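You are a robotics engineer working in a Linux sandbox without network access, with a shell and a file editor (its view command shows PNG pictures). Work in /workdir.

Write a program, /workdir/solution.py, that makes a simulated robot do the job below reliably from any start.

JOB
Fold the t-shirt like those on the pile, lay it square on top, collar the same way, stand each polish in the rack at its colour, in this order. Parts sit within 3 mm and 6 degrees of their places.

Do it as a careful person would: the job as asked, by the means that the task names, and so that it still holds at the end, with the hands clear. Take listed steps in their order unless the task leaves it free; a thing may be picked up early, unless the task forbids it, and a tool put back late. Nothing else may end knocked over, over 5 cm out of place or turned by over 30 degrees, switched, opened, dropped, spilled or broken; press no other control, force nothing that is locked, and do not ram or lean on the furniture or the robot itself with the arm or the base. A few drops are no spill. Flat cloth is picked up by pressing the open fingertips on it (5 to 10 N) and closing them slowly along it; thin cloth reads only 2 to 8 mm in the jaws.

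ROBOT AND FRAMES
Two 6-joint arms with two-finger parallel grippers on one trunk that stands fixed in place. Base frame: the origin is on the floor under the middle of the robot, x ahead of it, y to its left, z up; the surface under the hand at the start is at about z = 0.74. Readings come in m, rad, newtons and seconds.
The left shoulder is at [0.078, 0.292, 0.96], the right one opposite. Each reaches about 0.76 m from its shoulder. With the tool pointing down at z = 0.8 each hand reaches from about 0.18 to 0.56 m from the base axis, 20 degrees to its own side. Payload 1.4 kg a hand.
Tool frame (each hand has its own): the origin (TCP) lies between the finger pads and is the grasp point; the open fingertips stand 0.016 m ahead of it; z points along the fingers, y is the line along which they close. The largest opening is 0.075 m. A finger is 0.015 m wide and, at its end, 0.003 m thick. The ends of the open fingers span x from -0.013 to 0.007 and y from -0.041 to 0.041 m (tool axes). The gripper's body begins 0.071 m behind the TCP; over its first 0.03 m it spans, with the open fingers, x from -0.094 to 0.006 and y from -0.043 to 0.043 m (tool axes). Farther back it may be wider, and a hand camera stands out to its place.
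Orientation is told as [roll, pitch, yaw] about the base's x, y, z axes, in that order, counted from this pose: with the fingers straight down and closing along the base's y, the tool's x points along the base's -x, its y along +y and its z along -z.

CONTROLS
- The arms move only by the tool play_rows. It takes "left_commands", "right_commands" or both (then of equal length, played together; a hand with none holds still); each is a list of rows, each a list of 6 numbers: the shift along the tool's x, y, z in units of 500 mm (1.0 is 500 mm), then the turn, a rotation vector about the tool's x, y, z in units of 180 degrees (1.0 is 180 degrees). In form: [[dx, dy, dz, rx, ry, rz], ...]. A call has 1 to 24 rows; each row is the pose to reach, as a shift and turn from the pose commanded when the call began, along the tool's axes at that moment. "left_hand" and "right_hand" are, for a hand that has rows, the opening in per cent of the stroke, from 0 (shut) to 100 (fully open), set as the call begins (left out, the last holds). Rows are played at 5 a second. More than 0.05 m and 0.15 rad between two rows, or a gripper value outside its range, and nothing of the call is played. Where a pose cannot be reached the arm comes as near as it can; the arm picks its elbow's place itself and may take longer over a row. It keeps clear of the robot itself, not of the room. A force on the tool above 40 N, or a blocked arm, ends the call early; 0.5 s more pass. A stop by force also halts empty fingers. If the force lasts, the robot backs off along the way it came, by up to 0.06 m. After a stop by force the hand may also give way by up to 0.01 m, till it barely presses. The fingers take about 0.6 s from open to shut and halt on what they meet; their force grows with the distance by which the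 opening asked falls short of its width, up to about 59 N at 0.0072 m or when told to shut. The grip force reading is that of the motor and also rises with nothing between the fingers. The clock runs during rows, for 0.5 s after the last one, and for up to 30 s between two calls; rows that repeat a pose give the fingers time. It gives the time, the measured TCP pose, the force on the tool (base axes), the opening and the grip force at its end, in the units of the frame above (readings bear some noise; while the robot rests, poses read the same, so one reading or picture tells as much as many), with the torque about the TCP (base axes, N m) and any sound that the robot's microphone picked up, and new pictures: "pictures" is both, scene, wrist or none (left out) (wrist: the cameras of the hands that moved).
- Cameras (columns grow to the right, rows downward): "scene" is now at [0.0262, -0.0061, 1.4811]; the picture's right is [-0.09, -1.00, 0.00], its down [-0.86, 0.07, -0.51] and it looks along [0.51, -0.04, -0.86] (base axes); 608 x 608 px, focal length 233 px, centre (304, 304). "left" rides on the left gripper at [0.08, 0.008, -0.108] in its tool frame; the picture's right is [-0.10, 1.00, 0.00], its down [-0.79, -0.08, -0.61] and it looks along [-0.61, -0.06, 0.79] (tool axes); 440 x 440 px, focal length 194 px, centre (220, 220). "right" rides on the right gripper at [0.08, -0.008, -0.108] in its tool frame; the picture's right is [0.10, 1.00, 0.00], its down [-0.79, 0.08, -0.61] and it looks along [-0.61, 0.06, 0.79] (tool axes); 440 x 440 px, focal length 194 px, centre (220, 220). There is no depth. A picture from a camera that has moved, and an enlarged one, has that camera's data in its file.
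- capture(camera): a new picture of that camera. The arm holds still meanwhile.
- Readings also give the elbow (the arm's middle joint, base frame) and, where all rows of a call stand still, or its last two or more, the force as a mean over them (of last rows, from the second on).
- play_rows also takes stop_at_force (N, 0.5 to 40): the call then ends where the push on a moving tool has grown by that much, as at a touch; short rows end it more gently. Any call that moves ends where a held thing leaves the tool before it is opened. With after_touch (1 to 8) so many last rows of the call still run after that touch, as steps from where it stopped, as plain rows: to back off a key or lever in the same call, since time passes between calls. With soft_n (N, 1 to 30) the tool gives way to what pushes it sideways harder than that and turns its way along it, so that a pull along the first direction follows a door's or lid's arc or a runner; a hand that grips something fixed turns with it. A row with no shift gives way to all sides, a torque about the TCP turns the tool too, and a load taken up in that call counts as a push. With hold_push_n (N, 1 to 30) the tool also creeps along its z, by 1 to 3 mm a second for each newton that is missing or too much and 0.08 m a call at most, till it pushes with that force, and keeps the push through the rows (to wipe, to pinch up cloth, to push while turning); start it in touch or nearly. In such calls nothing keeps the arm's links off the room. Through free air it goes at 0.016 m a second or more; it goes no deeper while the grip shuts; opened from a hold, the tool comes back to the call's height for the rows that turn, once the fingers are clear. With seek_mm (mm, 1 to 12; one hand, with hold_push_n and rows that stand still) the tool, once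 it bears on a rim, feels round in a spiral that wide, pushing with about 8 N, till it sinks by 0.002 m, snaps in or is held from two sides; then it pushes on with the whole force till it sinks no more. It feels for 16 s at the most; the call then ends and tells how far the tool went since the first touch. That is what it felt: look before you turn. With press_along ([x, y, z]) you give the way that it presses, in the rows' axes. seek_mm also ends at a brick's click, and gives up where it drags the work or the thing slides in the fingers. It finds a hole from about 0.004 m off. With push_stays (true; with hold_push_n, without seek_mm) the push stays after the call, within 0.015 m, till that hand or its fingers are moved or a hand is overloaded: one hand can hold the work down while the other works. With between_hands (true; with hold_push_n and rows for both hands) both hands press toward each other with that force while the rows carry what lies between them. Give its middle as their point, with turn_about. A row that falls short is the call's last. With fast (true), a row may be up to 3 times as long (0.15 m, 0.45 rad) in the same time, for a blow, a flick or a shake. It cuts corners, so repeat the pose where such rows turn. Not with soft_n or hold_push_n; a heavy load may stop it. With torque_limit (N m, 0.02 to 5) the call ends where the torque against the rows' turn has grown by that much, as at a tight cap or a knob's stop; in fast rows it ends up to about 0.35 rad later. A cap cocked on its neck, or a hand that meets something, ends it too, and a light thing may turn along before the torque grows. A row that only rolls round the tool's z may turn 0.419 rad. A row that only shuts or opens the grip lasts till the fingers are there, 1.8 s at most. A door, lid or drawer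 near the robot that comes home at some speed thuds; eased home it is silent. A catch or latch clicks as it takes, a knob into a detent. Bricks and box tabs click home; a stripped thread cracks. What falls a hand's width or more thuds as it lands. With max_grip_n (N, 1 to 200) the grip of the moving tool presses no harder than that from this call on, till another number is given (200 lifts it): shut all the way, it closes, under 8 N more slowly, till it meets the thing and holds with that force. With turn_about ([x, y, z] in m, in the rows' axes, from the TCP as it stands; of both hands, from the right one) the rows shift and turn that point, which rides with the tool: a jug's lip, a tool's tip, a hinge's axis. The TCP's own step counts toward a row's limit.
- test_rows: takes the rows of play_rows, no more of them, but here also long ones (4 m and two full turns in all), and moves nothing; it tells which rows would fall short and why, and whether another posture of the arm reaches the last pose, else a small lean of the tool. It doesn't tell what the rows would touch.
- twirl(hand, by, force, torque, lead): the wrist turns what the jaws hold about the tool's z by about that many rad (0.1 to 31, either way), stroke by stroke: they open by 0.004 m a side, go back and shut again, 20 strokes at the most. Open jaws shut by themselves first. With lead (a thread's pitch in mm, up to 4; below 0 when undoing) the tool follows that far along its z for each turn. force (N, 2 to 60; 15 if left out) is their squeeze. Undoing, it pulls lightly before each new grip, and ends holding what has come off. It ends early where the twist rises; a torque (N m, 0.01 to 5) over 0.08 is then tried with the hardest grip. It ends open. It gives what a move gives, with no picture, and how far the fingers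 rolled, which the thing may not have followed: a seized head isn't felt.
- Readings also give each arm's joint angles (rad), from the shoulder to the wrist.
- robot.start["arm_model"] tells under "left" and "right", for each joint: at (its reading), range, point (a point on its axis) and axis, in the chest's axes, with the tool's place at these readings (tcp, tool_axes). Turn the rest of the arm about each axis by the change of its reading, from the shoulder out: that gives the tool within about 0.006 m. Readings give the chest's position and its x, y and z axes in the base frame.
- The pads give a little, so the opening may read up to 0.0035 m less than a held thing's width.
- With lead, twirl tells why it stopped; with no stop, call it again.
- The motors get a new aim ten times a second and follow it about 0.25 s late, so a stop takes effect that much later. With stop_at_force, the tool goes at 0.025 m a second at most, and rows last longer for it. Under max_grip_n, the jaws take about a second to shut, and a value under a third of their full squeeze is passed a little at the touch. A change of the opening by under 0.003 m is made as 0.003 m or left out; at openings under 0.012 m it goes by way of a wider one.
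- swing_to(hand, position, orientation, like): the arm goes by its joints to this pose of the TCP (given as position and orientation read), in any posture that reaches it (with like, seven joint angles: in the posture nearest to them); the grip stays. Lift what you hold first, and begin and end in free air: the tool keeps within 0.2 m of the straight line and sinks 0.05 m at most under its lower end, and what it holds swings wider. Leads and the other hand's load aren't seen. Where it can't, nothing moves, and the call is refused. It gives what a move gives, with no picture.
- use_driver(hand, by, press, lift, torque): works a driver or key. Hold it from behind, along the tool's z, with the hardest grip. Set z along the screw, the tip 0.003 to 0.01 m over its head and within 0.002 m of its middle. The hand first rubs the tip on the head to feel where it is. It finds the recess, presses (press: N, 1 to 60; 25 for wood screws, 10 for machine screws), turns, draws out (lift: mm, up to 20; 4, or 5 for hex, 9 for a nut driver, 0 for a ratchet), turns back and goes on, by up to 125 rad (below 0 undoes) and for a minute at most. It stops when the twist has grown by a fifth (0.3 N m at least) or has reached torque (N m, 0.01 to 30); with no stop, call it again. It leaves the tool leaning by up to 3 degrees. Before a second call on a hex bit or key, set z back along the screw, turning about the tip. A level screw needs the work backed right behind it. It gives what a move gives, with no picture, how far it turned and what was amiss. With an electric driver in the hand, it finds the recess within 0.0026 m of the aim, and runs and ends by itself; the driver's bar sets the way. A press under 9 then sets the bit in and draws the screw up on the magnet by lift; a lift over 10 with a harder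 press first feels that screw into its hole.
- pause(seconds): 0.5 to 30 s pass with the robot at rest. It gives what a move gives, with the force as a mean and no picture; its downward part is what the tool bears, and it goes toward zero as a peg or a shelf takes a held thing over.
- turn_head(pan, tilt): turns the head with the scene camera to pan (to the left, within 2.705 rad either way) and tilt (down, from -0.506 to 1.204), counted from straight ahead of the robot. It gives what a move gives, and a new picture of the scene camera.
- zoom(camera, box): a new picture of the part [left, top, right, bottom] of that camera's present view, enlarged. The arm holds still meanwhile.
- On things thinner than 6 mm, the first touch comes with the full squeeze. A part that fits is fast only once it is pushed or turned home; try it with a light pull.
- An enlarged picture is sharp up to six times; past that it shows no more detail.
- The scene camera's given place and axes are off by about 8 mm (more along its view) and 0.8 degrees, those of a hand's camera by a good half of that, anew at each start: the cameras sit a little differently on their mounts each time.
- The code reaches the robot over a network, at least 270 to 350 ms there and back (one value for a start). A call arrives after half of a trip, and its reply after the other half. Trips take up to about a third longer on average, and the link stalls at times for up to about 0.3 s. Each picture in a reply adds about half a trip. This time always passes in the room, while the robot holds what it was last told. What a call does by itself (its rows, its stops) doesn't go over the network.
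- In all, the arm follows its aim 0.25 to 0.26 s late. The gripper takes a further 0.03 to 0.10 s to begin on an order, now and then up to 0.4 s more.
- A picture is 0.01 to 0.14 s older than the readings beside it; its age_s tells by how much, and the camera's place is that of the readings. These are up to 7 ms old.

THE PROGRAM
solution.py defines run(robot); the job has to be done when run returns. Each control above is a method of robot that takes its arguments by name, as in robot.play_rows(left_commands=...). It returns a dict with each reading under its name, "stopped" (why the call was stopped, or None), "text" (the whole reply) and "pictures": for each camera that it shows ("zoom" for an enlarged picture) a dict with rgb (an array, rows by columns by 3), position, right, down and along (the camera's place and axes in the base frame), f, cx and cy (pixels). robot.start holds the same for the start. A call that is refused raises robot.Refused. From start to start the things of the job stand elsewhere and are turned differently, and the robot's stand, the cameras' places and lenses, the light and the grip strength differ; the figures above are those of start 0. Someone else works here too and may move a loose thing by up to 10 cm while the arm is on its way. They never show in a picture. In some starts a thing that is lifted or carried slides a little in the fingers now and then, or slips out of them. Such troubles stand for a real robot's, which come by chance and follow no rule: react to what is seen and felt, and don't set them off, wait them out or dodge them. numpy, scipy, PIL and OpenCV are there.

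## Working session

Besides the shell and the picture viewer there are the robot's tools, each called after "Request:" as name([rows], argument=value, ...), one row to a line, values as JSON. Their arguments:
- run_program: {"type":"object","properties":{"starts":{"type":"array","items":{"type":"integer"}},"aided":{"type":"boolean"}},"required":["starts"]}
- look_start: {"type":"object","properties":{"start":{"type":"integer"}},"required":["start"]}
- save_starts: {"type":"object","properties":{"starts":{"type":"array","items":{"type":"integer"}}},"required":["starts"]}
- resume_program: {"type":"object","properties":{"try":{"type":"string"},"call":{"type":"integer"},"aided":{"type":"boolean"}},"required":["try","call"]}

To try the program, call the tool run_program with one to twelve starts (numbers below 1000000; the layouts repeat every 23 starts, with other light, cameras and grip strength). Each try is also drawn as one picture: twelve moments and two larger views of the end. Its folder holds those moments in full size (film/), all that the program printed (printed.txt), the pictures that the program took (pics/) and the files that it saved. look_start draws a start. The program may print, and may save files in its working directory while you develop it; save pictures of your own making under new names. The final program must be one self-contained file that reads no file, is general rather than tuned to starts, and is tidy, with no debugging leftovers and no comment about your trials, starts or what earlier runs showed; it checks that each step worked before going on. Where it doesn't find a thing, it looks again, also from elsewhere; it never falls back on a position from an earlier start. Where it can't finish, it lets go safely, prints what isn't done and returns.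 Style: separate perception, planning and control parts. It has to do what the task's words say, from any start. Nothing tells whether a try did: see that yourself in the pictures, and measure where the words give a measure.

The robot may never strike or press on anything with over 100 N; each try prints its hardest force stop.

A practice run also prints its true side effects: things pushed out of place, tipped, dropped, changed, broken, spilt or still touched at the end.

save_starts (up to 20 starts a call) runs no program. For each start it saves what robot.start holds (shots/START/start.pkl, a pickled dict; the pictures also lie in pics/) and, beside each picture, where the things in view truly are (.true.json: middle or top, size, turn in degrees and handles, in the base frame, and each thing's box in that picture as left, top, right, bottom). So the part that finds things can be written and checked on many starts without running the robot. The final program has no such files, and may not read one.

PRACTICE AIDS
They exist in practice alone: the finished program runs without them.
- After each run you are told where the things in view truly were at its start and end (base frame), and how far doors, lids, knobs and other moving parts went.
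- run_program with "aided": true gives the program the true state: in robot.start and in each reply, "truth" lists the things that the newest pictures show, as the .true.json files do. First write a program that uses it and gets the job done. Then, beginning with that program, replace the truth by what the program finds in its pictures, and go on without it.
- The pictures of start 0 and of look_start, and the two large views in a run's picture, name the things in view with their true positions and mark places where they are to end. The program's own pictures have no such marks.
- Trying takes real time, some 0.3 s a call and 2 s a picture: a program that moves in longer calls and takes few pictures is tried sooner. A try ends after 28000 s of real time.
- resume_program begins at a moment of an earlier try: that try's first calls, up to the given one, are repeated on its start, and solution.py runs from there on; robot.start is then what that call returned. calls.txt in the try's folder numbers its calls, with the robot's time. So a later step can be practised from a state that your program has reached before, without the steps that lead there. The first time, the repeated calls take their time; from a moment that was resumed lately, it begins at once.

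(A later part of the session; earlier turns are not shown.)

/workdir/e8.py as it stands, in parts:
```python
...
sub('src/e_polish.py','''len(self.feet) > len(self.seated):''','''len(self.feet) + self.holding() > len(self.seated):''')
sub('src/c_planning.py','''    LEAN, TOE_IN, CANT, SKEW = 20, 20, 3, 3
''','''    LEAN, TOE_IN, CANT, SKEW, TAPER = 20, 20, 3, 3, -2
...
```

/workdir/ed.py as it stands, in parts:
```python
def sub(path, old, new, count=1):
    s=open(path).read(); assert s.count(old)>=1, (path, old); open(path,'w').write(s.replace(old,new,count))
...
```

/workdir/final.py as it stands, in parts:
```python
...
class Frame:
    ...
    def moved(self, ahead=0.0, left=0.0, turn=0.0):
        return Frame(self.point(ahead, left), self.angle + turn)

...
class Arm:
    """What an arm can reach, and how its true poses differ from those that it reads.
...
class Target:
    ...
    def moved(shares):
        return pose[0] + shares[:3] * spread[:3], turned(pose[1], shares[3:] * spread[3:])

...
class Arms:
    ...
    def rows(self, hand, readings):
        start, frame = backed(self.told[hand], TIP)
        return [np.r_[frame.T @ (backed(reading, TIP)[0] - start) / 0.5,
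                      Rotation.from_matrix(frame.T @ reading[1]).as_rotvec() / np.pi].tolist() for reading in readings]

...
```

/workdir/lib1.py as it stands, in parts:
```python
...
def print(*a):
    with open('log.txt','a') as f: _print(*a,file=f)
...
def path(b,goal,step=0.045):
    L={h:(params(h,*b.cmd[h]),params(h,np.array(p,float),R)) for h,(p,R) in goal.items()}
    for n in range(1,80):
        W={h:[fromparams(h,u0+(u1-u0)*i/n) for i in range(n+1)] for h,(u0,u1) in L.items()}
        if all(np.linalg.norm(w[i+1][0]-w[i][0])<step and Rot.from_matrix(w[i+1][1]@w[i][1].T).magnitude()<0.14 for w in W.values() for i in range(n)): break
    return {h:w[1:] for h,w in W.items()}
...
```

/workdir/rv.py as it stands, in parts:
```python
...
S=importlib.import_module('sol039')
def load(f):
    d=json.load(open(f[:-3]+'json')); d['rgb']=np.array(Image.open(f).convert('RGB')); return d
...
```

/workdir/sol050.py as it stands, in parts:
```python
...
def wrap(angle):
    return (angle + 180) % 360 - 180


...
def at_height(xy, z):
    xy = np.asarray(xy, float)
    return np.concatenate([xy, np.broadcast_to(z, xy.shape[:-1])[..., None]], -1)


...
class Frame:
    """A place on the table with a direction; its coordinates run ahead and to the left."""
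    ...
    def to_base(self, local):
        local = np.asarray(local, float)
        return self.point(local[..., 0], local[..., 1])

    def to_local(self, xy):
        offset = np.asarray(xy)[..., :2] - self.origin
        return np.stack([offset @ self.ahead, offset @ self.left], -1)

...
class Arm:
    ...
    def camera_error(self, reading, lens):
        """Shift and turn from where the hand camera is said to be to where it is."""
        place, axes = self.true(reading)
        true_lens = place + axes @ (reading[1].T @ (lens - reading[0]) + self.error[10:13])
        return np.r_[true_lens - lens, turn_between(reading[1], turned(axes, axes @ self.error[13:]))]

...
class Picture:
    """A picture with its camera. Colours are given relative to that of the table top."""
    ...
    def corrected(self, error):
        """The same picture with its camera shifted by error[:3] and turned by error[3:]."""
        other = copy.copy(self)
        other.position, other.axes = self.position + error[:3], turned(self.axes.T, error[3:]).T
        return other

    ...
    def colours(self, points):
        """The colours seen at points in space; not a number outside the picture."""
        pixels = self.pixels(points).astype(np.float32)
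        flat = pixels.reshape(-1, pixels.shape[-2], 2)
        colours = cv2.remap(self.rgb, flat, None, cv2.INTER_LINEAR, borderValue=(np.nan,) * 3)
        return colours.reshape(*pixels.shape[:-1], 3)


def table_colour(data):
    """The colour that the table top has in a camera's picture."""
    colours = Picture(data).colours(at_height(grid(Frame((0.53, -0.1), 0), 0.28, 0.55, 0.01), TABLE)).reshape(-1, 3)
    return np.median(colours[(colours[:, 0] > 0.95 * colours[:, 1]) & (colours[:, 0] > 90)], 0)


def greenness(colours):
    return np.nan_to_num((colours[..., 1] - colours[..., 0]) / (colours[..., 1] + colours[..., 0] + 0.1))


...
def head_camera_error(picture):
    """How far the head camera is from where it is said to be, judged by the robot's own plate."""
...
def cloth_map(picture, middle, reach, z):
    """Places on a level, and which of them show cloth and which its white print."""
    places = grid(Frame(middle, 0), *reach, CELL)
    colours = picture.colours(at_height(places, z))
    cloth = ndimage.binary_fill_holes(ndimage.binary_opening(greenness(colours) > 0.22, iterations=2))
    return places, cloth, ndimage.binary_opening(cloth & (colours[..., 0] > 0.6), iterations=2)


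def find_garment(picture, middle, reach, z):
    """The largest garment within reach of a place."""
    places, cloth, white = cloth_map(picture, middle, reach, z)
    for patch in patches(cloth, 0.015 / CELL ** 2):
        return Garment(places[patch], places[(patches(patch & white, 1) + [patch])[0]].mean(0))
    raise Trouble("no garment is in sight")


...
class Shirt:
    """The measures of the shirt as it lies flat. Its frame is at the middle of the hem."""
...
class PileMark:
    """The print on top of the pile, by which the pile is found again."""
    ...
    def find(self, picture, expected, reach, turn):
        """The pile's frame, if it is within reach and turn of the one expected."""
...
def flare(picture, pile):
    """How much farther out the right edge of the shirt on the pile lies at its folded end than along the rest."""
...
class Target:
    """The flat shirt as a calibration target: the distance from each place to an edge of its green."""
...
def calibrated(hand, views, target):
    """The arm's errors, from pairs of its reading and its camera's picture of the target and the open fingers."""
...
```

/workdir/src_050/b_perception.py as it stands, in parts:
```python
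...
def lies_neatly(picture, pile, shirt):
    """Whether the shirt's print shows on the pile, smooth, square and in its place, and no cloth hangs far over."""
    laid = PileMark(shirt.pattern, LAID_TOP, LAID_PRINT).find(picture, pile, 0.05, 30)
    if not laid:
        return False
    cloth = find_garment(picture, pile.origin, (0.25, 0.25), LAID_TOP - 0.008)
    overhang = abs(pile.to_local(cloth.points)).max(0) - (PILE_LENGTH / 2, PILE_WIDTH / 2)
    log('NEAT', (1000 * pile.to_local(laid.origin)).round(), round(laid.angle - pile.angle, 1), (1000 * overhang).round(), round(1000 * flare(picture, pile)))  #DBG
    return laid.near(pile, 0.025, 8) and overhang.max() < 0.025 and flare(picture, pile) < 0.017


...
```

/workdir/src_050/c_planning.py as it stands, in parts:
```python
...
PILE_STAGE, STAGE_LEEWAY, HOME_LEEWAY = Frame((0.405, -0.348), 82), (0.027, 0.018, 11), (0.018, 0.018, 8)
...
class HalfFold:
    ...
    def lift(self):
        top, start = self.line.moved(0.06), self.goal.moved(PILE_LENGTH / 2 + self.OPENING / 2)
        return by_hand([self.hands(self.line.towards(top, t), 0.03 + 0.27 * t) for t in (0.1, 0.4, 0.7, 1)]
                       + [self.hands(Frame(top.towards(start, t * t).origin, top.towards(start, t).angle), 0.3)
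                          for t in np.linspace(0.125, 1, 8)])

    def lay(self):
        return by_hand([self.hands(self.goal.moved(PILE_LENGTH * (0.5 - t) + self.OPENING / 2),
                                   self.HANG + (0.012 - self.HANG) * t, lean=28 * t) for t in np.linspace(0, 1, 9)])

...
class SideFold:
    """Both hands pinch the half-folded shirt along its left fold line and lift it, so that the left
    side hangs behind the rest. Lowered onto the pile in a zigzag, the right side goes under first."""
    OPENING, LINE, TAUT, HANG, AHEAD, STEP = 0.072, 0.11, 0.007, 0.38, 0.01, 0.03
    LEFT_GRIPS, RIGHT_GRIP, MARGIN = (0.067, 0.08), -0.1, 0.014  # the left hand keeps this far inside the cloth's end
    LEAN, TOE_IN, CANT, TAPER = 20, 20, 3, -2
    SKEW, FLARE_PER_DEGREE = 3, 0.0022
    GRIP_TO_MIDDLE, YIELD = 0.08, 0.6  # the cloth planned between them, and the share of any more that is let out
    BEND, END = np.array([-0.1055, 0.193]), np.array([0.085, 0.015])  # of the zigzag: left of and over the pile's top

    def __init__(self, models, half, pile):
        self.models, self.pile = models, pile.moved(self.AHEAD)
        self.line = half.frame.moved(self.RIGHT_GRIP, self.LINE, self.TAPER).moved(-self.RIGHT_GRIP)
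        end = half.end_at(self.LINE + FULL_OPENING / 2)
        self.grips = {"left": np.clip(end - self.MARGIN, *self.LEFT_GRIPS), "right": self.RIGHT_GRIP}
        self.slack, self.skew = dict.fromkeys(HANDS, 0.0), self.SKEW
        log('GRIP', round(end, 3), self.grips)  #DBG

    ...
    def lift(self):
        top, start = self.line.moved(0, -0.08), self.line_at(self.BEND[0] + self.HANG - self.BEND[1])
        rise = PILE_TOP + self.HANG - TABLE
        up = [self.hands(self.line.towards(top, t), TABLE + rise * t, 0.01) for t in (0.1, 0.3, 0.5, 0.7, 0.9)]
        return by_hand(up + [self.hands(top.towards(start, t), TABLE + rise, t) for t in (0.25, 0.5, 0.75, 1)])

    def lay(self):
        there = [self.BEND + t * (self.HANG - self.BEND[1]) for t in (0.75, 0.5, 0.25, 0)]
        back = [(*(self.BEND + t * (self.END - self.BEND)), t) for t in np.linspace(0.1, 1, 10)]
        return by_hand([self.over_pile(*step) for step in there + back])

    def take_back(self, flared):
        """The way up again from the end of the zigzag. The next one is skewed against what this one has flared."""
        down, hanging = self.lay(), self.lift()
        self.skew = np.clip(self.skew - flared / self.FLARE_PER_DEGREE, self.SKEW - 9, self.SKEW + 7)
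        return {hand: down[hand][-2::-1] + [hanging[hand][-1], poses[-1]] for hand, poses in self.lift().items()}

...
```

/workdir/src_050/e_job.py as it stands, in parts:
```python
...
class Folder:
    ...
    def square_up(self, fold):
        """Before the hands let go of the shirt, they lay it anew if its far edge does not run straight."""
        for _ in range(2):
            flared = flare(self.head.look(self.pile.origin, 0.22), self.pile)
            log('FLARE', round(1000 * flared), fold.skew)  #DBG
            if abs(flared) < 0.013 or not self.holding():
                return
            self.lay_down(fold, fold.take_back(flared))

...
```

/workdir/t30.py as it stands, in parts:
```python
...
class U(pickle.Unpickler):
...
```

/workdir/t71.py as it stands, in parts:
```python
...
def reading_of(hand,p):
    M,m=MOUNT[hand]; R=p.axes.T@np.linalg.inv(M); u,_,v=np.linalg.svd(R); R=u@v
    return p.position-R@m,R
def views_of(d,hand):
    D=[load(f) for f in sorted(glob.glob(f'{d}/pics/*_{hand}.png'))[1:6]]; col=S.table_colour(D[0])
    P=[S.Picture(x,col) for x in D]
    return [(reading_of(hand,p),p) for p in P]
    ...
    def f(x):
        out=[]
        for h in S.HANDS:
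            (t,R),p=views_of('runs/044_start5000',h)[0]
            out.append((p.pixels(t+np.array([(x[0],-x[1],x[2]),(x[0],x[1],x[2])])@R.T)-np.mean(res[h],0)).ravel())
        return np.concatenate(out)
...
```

View /workdir/m0.png

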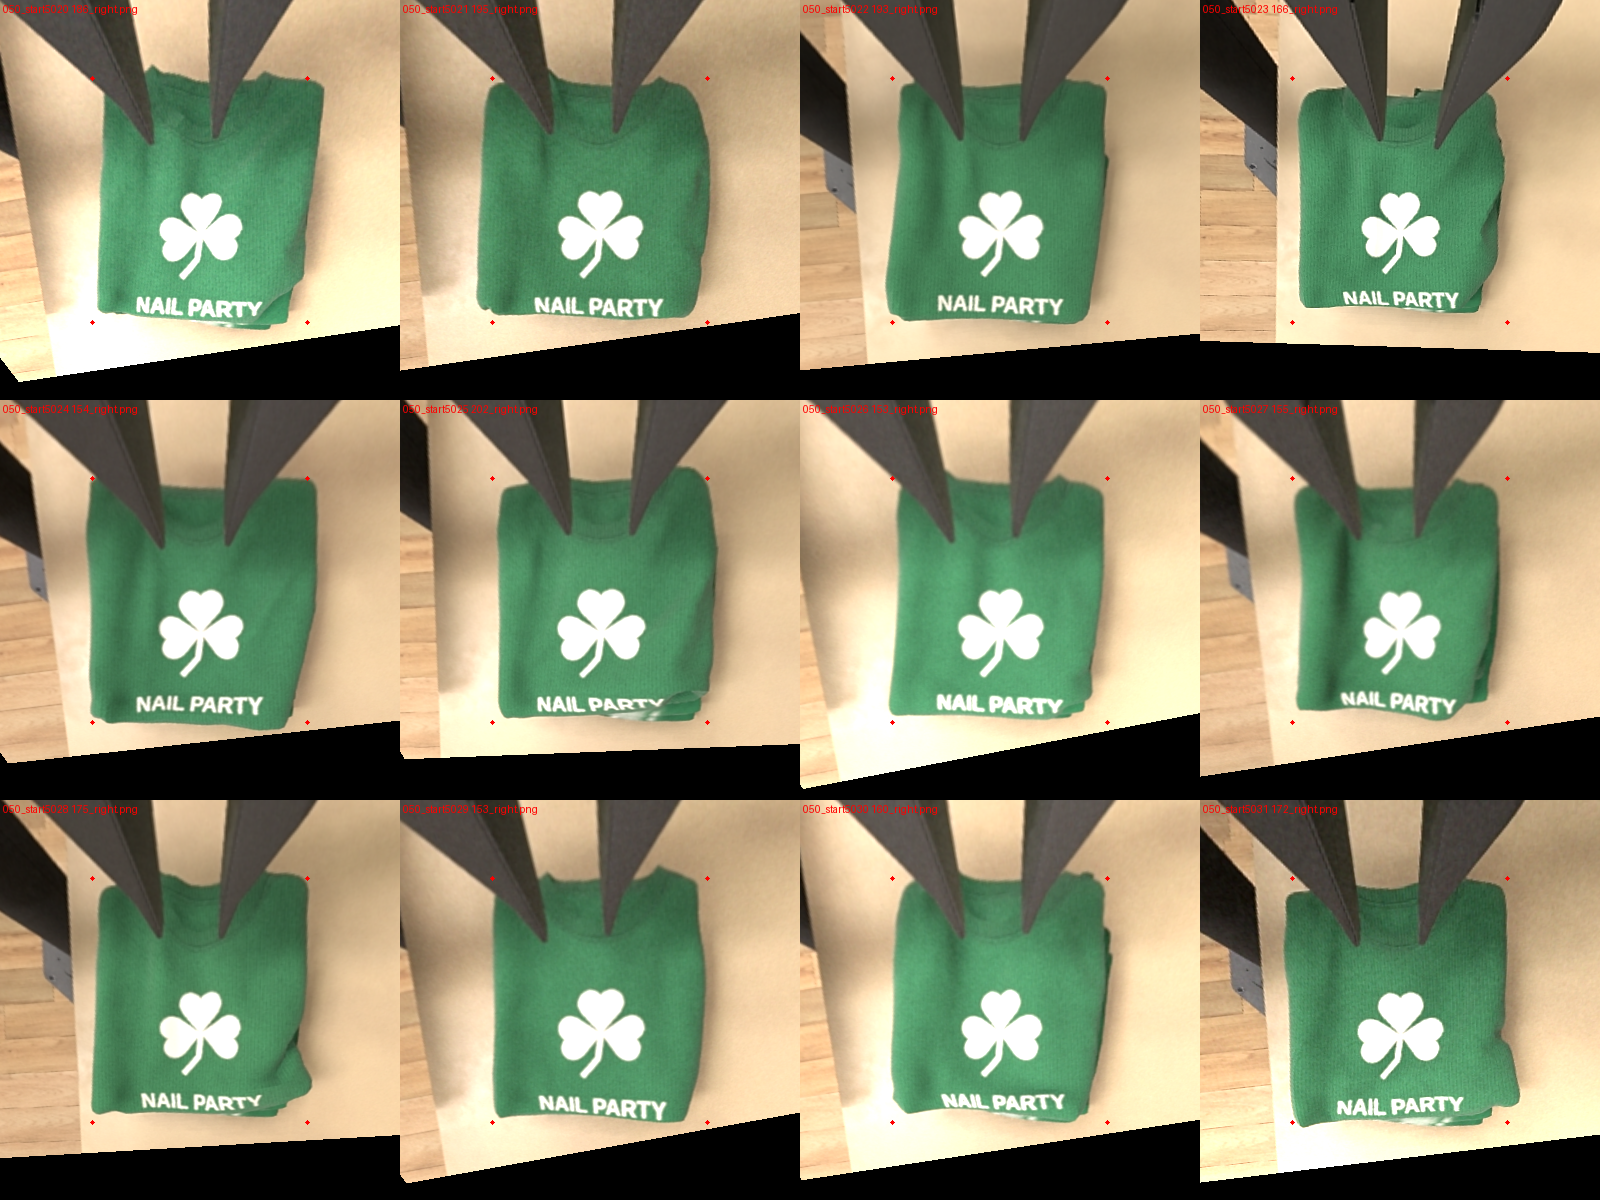

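View /workdir/m1.png

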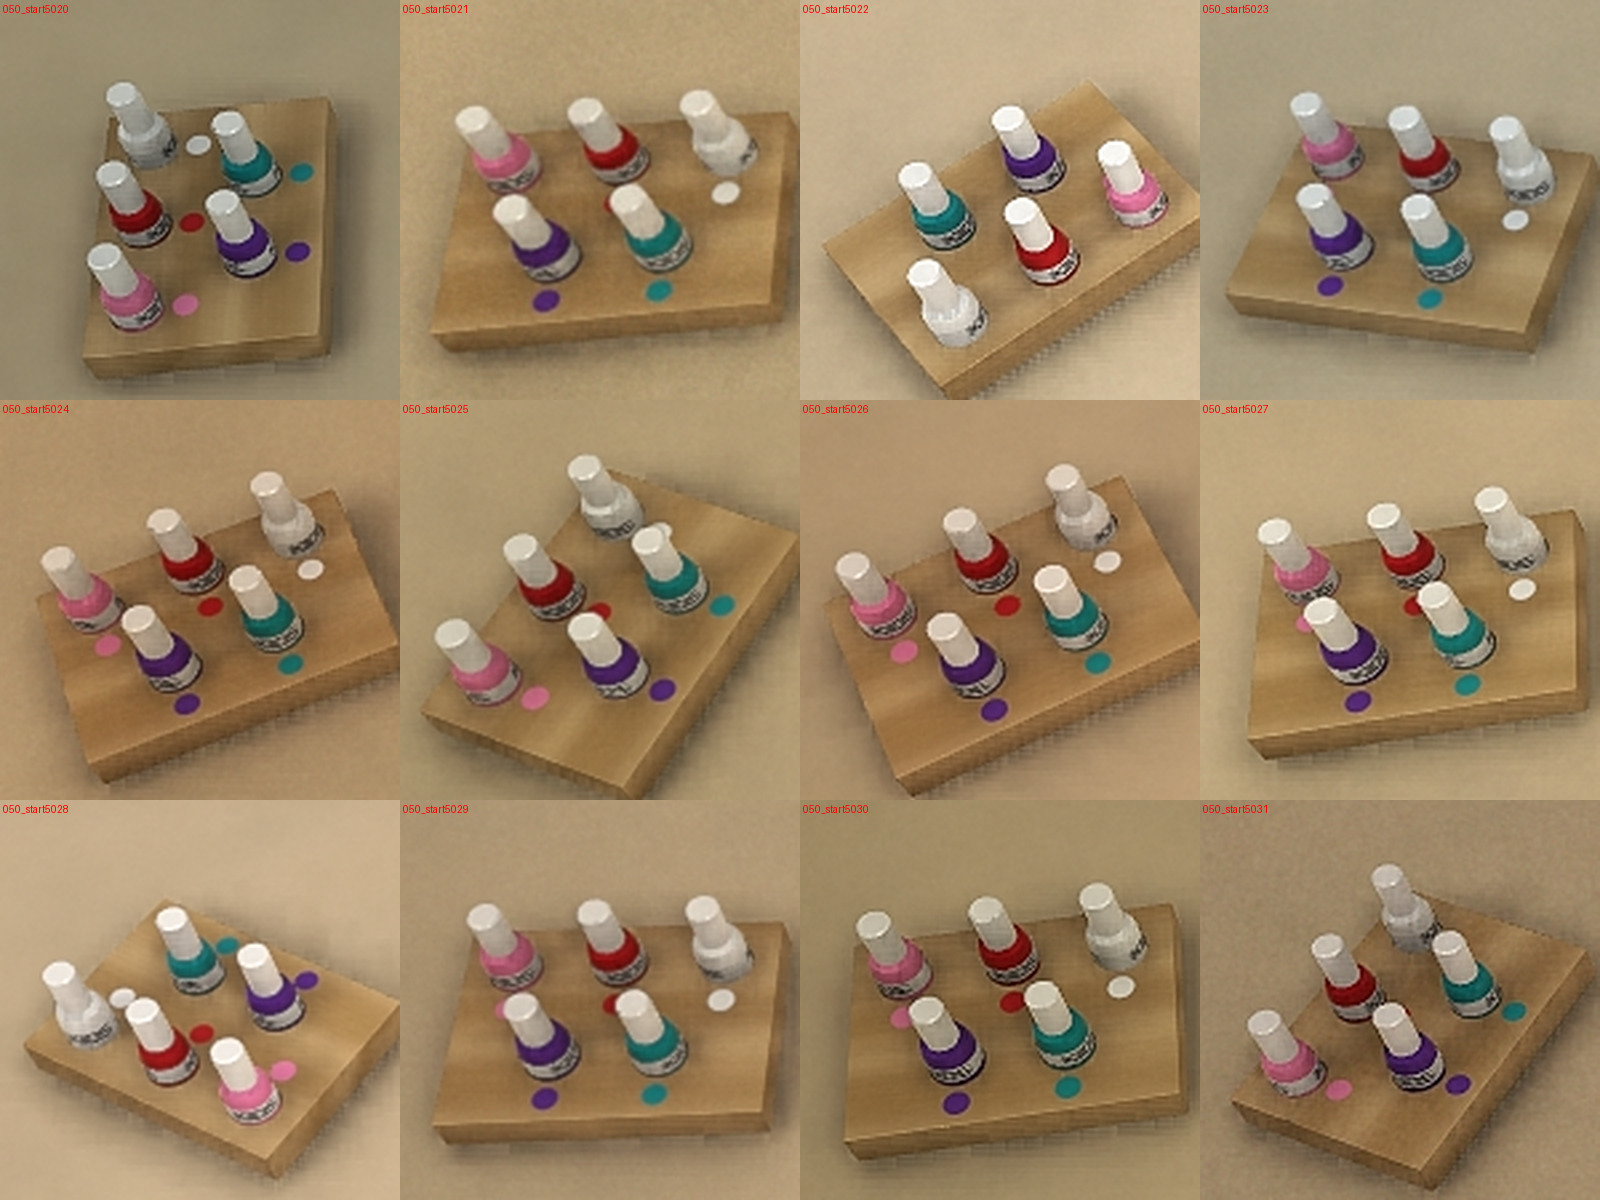

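```bash
cd /workdir && cat > t84.py <<'E'
# outline of the laid shirt against the pile's own, from the pictures of a final run
import sys,glob,os,numpy as np,cv2
from PIL import Image, ImageDraw
import sol050 as S
from rv import load
from t71 import views_of, reading_of
np.set_printoptions(suppress=True,linewidth=250,precision=0)
ims=[];hs=[]
for d in sorted(glob.glob('runs/'+sys.argv[1])):
    P=sorted(glob.glob(d+'/pics/*.png')); names=[os.path.basename(f)[4:-4] for f in P]
    sc=load([f for f in P if f.endswith('scene.png')][1]); col=S.table_colour(sc); err=S.head_camera_error(S.Picture(sc,col))
    H=lambda f:S.Picture(load(f),col).corrected(err)
    z0=H([f for f in P if f.endswith('zoom.png')][0])
    sh=S.Shirt(z0,S.find_garment(z0,(0.5,-0.14),(0.36,0.4),S.CLOTH_TOP)); T=S.Target(z0,sh)
    model=S.calibrated('right',views_of(d,'right'),T)[0]
    R=[i for i,n in enumerate(names) if n=='right'][6:]
    g=[i for i in R if names[i-1]=='zoom' and names[i-2]=='zoom' and names[i-3]=='right' and names[i+1]=='zoom'][0]
    laid=R[R.index(g)+1]
    rc=S.table_colour(load([f for f in P if f.endswith('right.png')][1]))
    def W(f):
        p=S.Picture(load(f),rc); return p.corrected(model.camera_error(reading_of('right',p),p.position))
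    before,after=W(P[g-3]),W(P[laid])
    pile=S.PileMark(sh.pattern,S.PILE_TOP-0.003,S.PILE_PRINT).find(before,S.PILE_STAGE,0.07,36)
    def ext(p,z):
        l=pile.to_local(S.find_garment(p,pile.origin,(0.17,0.17),z).points) if p is after else None
        if l is None:
            pl,cl,_=S.cloth_map(p,pile.origin,(0.2,0.2),z); l=pile.to_local(pl[cl]); l=l[(abs(l)<(0.135,0.135)).all(1)]
        return 1000*np.r_[l[:,0].min(),l[:,0].max(),l[:,1].min(),l[:,1].max()],l
    a,la=ext(before,0.777); b,lb=ext(after,0.797)
    pr=S.PileMark(sh.pattern,S.LAID_TOP,S.LAID_PRINT).find(after,pile,0.05,30)
    print(d[5:],'head flare',[round(1000*S.flare(H(P[i]),pile)) for i in range(g+1,laid)],'wrist flare',round(1000*S.flare(after,pile)),'pile',a,'shirt-pile',b-a,'print',1000*pile.to_local(pr.origin),round(S.wrap(pr.angle-pile.angle),1))
    r=0.16; G=pile.to_base(np.stack(np.mgrid[r:-r:400j,r:-r:400j],-1))
    def top(p,z): return np.clip(np.nan_to_num(p.colours(S.at_height(G,z)))*[230,200,160],0,255).astype(np.uint8).copy()
    im=top(after,0.797); m=(S.greenness(before.colours(S.at_height(G,0.777)))>0.18).astype(np.uint8)
    cs=cv2.findContours(m,cv2.RETR_EXTERNAL,cv2.CHAIN_APPROX_NONE)[0]; cv2.drawContours(im,[max(cs,key=len)],-1,(255,0,0),1)
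    for L,x in ((ims,im),(hs,top(H(P[laid-1]),0.797))):
        I=Image.fromarray(x); ImageDraw.Draw(I).text((3,3),d[5:],fill=(255,0,0)); L.append(I)
for L,n in ((ims,'m0.png'),(hs,'m1.png')):
    M=Image.new('RGB',(1600,400*((len(L)+3)//4)))
    for k,I in enumerate(L): M.paste(I,(k%4*400,k//4*400))
    M.save(n)
E
python3 t84.py '050_*'
```

```text
050_start5020 head flare [3] wrist flare -1 pile [-124.  109. -105.  100.] shirt-pile [ 5. 22.  4.  9.] print [7. 7.] 4.2
050_start5021 head flare [5] wrist flare -4 pile [-120.  111. -108.   99.] shirt-pile [ 2.  5.  0. 19.] print [-3.  1.] 1.3
050_start5022 head flare [-2] wrist flare -3 pile [-123.  110. -111.   98.] shirt-pile [-2. 15.  8. 11.] print [2. 2.] 3.8
050_start5023 head flare [-1] wrist flare 0 pile [-119.  110. -108.   98.] shirt-pile [-0.  6.  6. 19.] print [-2.  6.] 4.1
050_start5024 head flare [-3] wrist flare -9 pile [-116.  110. -106.   99.] shirt-pile [-6.  9.  2. 19.] print [5. 6.] 1.7
050_start5025 head flare [1] wrist flare -2 pile [-122.  111. -110.  100.] shirt-pile [ 6. 16.  9. 13.] print [2. 9.] 0.0
050_start5026 head flare [0] wrist flare -7 pile [-120.  110. -105.   99.] shirt-pile [ 3. 13.  5. 11.] print [3. 2.] 2.0
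050_start5027 head flare [-3] wrist flare -2 pile [-116.  109. -106.   99.] shirt-pile [-5.  9.  8. 15.] print [-6.  4.] 1.4
050_start5028 head flare [11] wrist flare 9 pile [-122.  110. -106.   99.] shirt-pile [ 2. 14. -3. 11.] print [-2.  2.] 2.3
050_start5029 head flare [-1] wrist flare -3 pile [-121.  110. -106.   99.] shirt-pile [-1. 14.  3.  7.] print [-2. -2.] 0.4
050_start5030 head flare [1] wrist flare -3 pile [-123.  111. -108.   99.] shirt-pile [ 4. 14.  9. 17.] print [1. 7.] 3.5
050_start5031 head flare [12] wrist flare 9 pile [-123.  109. -108.   99.] shirt-pile [ 5. 16. -7. 15.] print [ 6. -0.] -0.6
```

View /workdir/m0.png

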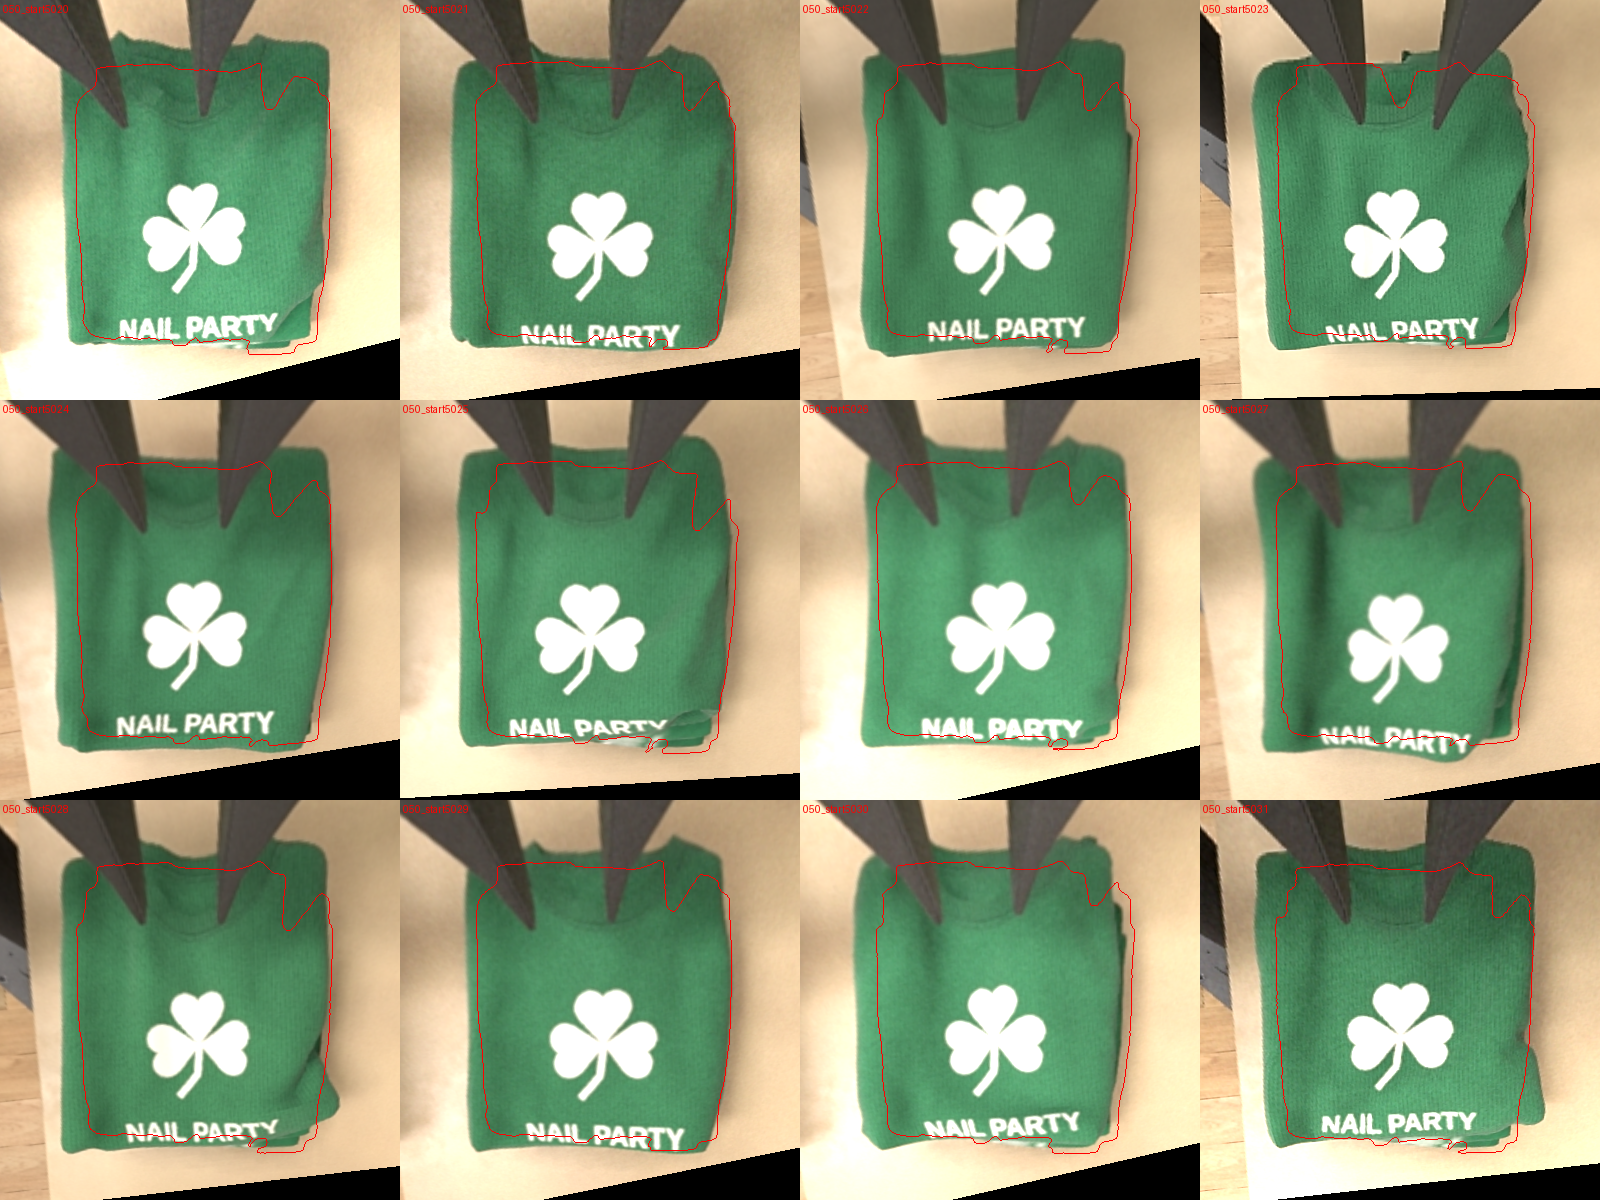

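View /workdir/m1.png

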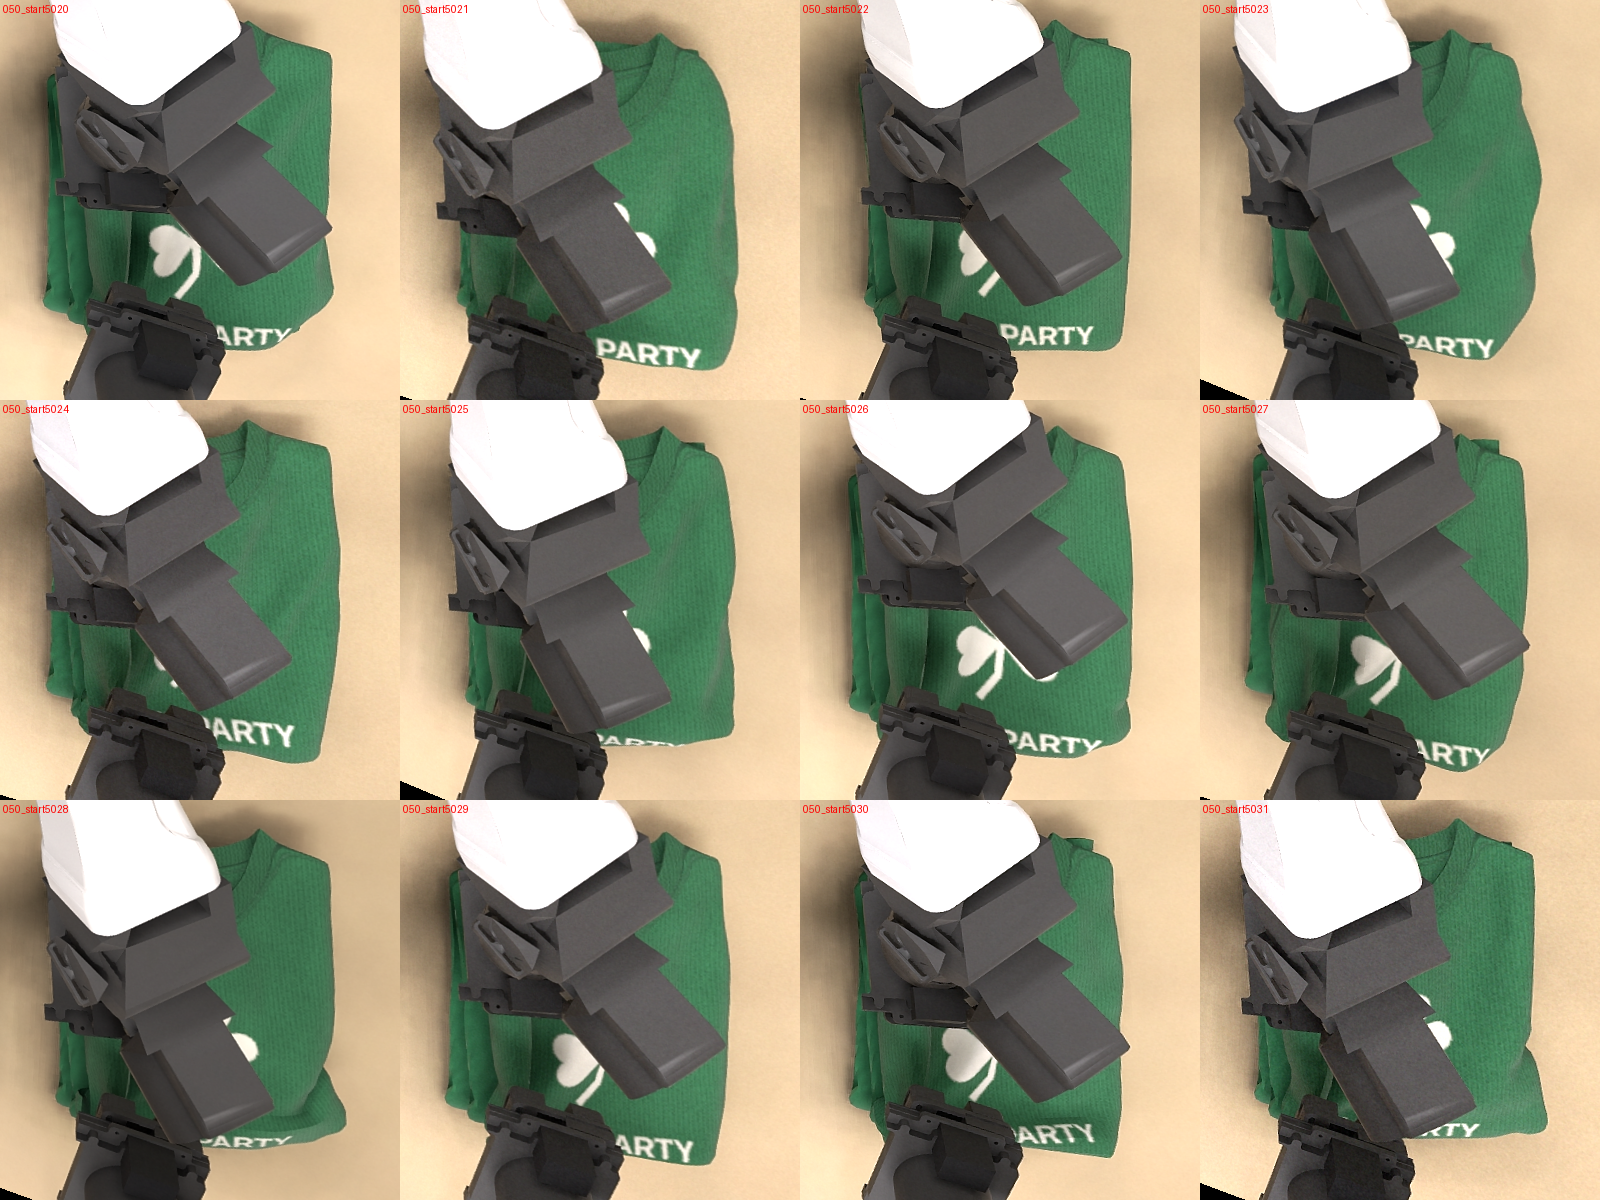

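```bash
cd /workdir && cat > t85.py <<'E'
import glob,numpy as np,sys
from t30 import U
import sol050 as S
np.set_printoptions(suppress=True,linewidth=250,precision=1)
O=[];C=[];K=[]
for f in sorted(sum([glob.glob('runs/'+a+'/record.pkl') for a in sys.argv[1:]],[])):
    r=U(open(f,'rb')).load()
    for s in r['shots']:
        if s['tag']=='laid' and s.get('truth'):
            sl=sorted([t for t in s['truth'] if t['name'].startswith('folded')],key=lambda t:t['centre'][2]); sh=[t for t in s['truth'] if t['name']=='green t-shirt'][0]
            top=S.Frame(sl[-1]['centre'],sl[-1]['yaw']+90); pile=S.Frame(s['pile'],s['pile'][2])
            O.append(np.r_[1000*top.to_local(pile.origin),S.wrap(pile.angle-top.angle),1000*top.to_local(np.array(sl[0]['centre']))])
            c=1000*top.to_local(np.array(sh['corners'])); 
            K.append([c[np.argmax(c@d)] for d in ((1,1),(1,-1),(-1,1),(-1,-1))]); C.append(1000*top.to_local(np.array(sh['centre'])))
            last=sl,sh
O,C,K=map(np.array,(O,C,K)); print(len(O),'my frame, angle, lower shirt in true top frame',O.mean(0),O.std(0)); print('centre',C.mean(0),C.std(0)); print('corners FL FR BL BR',K.mean(0).tolist(),K.std(0).round(1).tolist()); print(last)
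E
python3 t85.py '043*' '044*'
```

```text
24 my frame, angle, lower shirt in true top frame [ 1.7  1.6  0.5 -1.5 -9.3] [1.5 1.6 0.3 2.8 4.4]
centre [2.2 7.4] [4.2 3.2]
corners FL FR BL BR [[110.84153719835491, 113.92695109520582], [119.70843929750339, -93.69494868466951], [-109.86514337851257, 102.81270685787221], [-98.57270526803916, -82.41012213864094]] [[7.9, 9.1], [8.4, 7.7], [4.8, 5.6], [13.6, 12.0]]
([{'name': 'folded green t-shirt', 'centre': [0.41, -0.347, 0.75], 'size': [0.215, 0.244, 0.021], 'yaw': -19.0, 'tilt': 0, 'foot_top_z': [0.738, 0.762]}, {'name': 'folded green t-shirt', 'centre': [0.402, -0.345, 0.771], 'size': [0.215, 0.244, 0.021], 'yaw': -12.0, 'tilt': 0, 'foot_top_z': [0.761, 0.781]}], {'name': 'green t-shirt', 'centre': [0.391, -0.341, 0.798], 'corners': [[0.449, -0.451, 0.809], [0.52, -0.259, 0.794], [0.328, -0.212, 0.792], [0.286, -0.44, 0.817]], 'top_z': 0.828, 'own_corners': [[0.37, -0.246, 0.783], [0.432, -0.244, 0.783], [0.388, -0.312, 0.79], [0.418, -0.32, 0.807]], 'lies_open': 0.27, 'neck': [0.416, -0.227, 0.8]})
```

```bash
cd /workdir && python3 - <<'E'
from ed import *
c='src/c_planning.py'
sub(c,"    OPENING, LINE, TAUT, HANG, AHEAD, STEP = 0.072, 0.11, 0.007, 0.38, 0.01, 0.03\n","    OPENING, LINE, TAUT, HANG, STEP = 0.072, 0.11, 0.007, 0.38, 0.03\n    AIM = 0.01, -0.006  # ahead and to the left of the pile's middle\n")
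sub(c,"pile.moved(self.AHEAD)","pile.moved(*self.AIM)")
sub('src/e_job.py',"abs(flared) < 0.013","abs(flared) < 0.009")
sub('src/b_perception.py',"flare(picture, pile) < 0.017","flare(picture, pile) < 0.015")
E
./mkfinal.sh final.py; cat > t86.py <<'E'
import glob,numpy as np,itertools
from t30 import U
import final as S
np.set_printoptions(suppress=True,linewidth=250,precision=1)
errs=[U(open(f,'rb')).load()['record'][-1][2] for f in sorted(glob.glob('runs/044*/record.pkl'))[:4]]
half=type('H',(),dict(frame=S.HALF_FOLD_PLACE,end_at=lambda l:0.1))
for aim in (0,-0.006):
    S.SideFold.AIM=0.01,aim; rows=[]
    for e in errs:
        M={h:S.Arm(h,e[h]) for h in S.HANDS}
        for d in [(0,0,0),(1,0,0),(0.7,-0.7,0),(0,-1,0),(0,0,1),(0,0,-1),(1.5,0,0),(1.05,-1.05,0)]:
            r=S.PILE_STAGE.row+np.array(d)*S.STAGE_LEEWAY
            f=S.SideFold(M,half,S.Frame(r,r[2]))
            try:
                w=f.lay(); t=max(np.degrees(np.arccos(-p[1][2,2])) for p in w['left']+f.lift()['left'])
                for fl in (0.03,-0.06): f.take_back(fl); f.lay()
            except S.Trouble as x: t=np.nan
            rows.append(t)
    print(aim); print(np.array(rows).reshape(len(errs),-1))
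E
python3 t86.py
```

```text
1965 final.py
0
[[69.8 76.  76.2 74.7 68.2 77.4 78.1 80.8]
 [70.2 76.4 78.7 75.6 70.1 78.7 78.6 82. ]
 [69.8 75.6 76.9 74.2 69.1 77.4 78.2 80.1]
 [70.7 75.2 77.  74.3 69.4 77.8 78.4 81.2]]
-0.006
[[70.7 76.6 79.1 76.5 69.3 80.  80.  83.4]
 [72.  77.1 80.  77.4 70.1 81.3 80.8 84.9]
 [70.7 75.7 77.8 74.7 69.4 80.1 79.3 82.3]
 [72.  77.8 78.4 76.  69.5 80.9 80.  84.1]]
```

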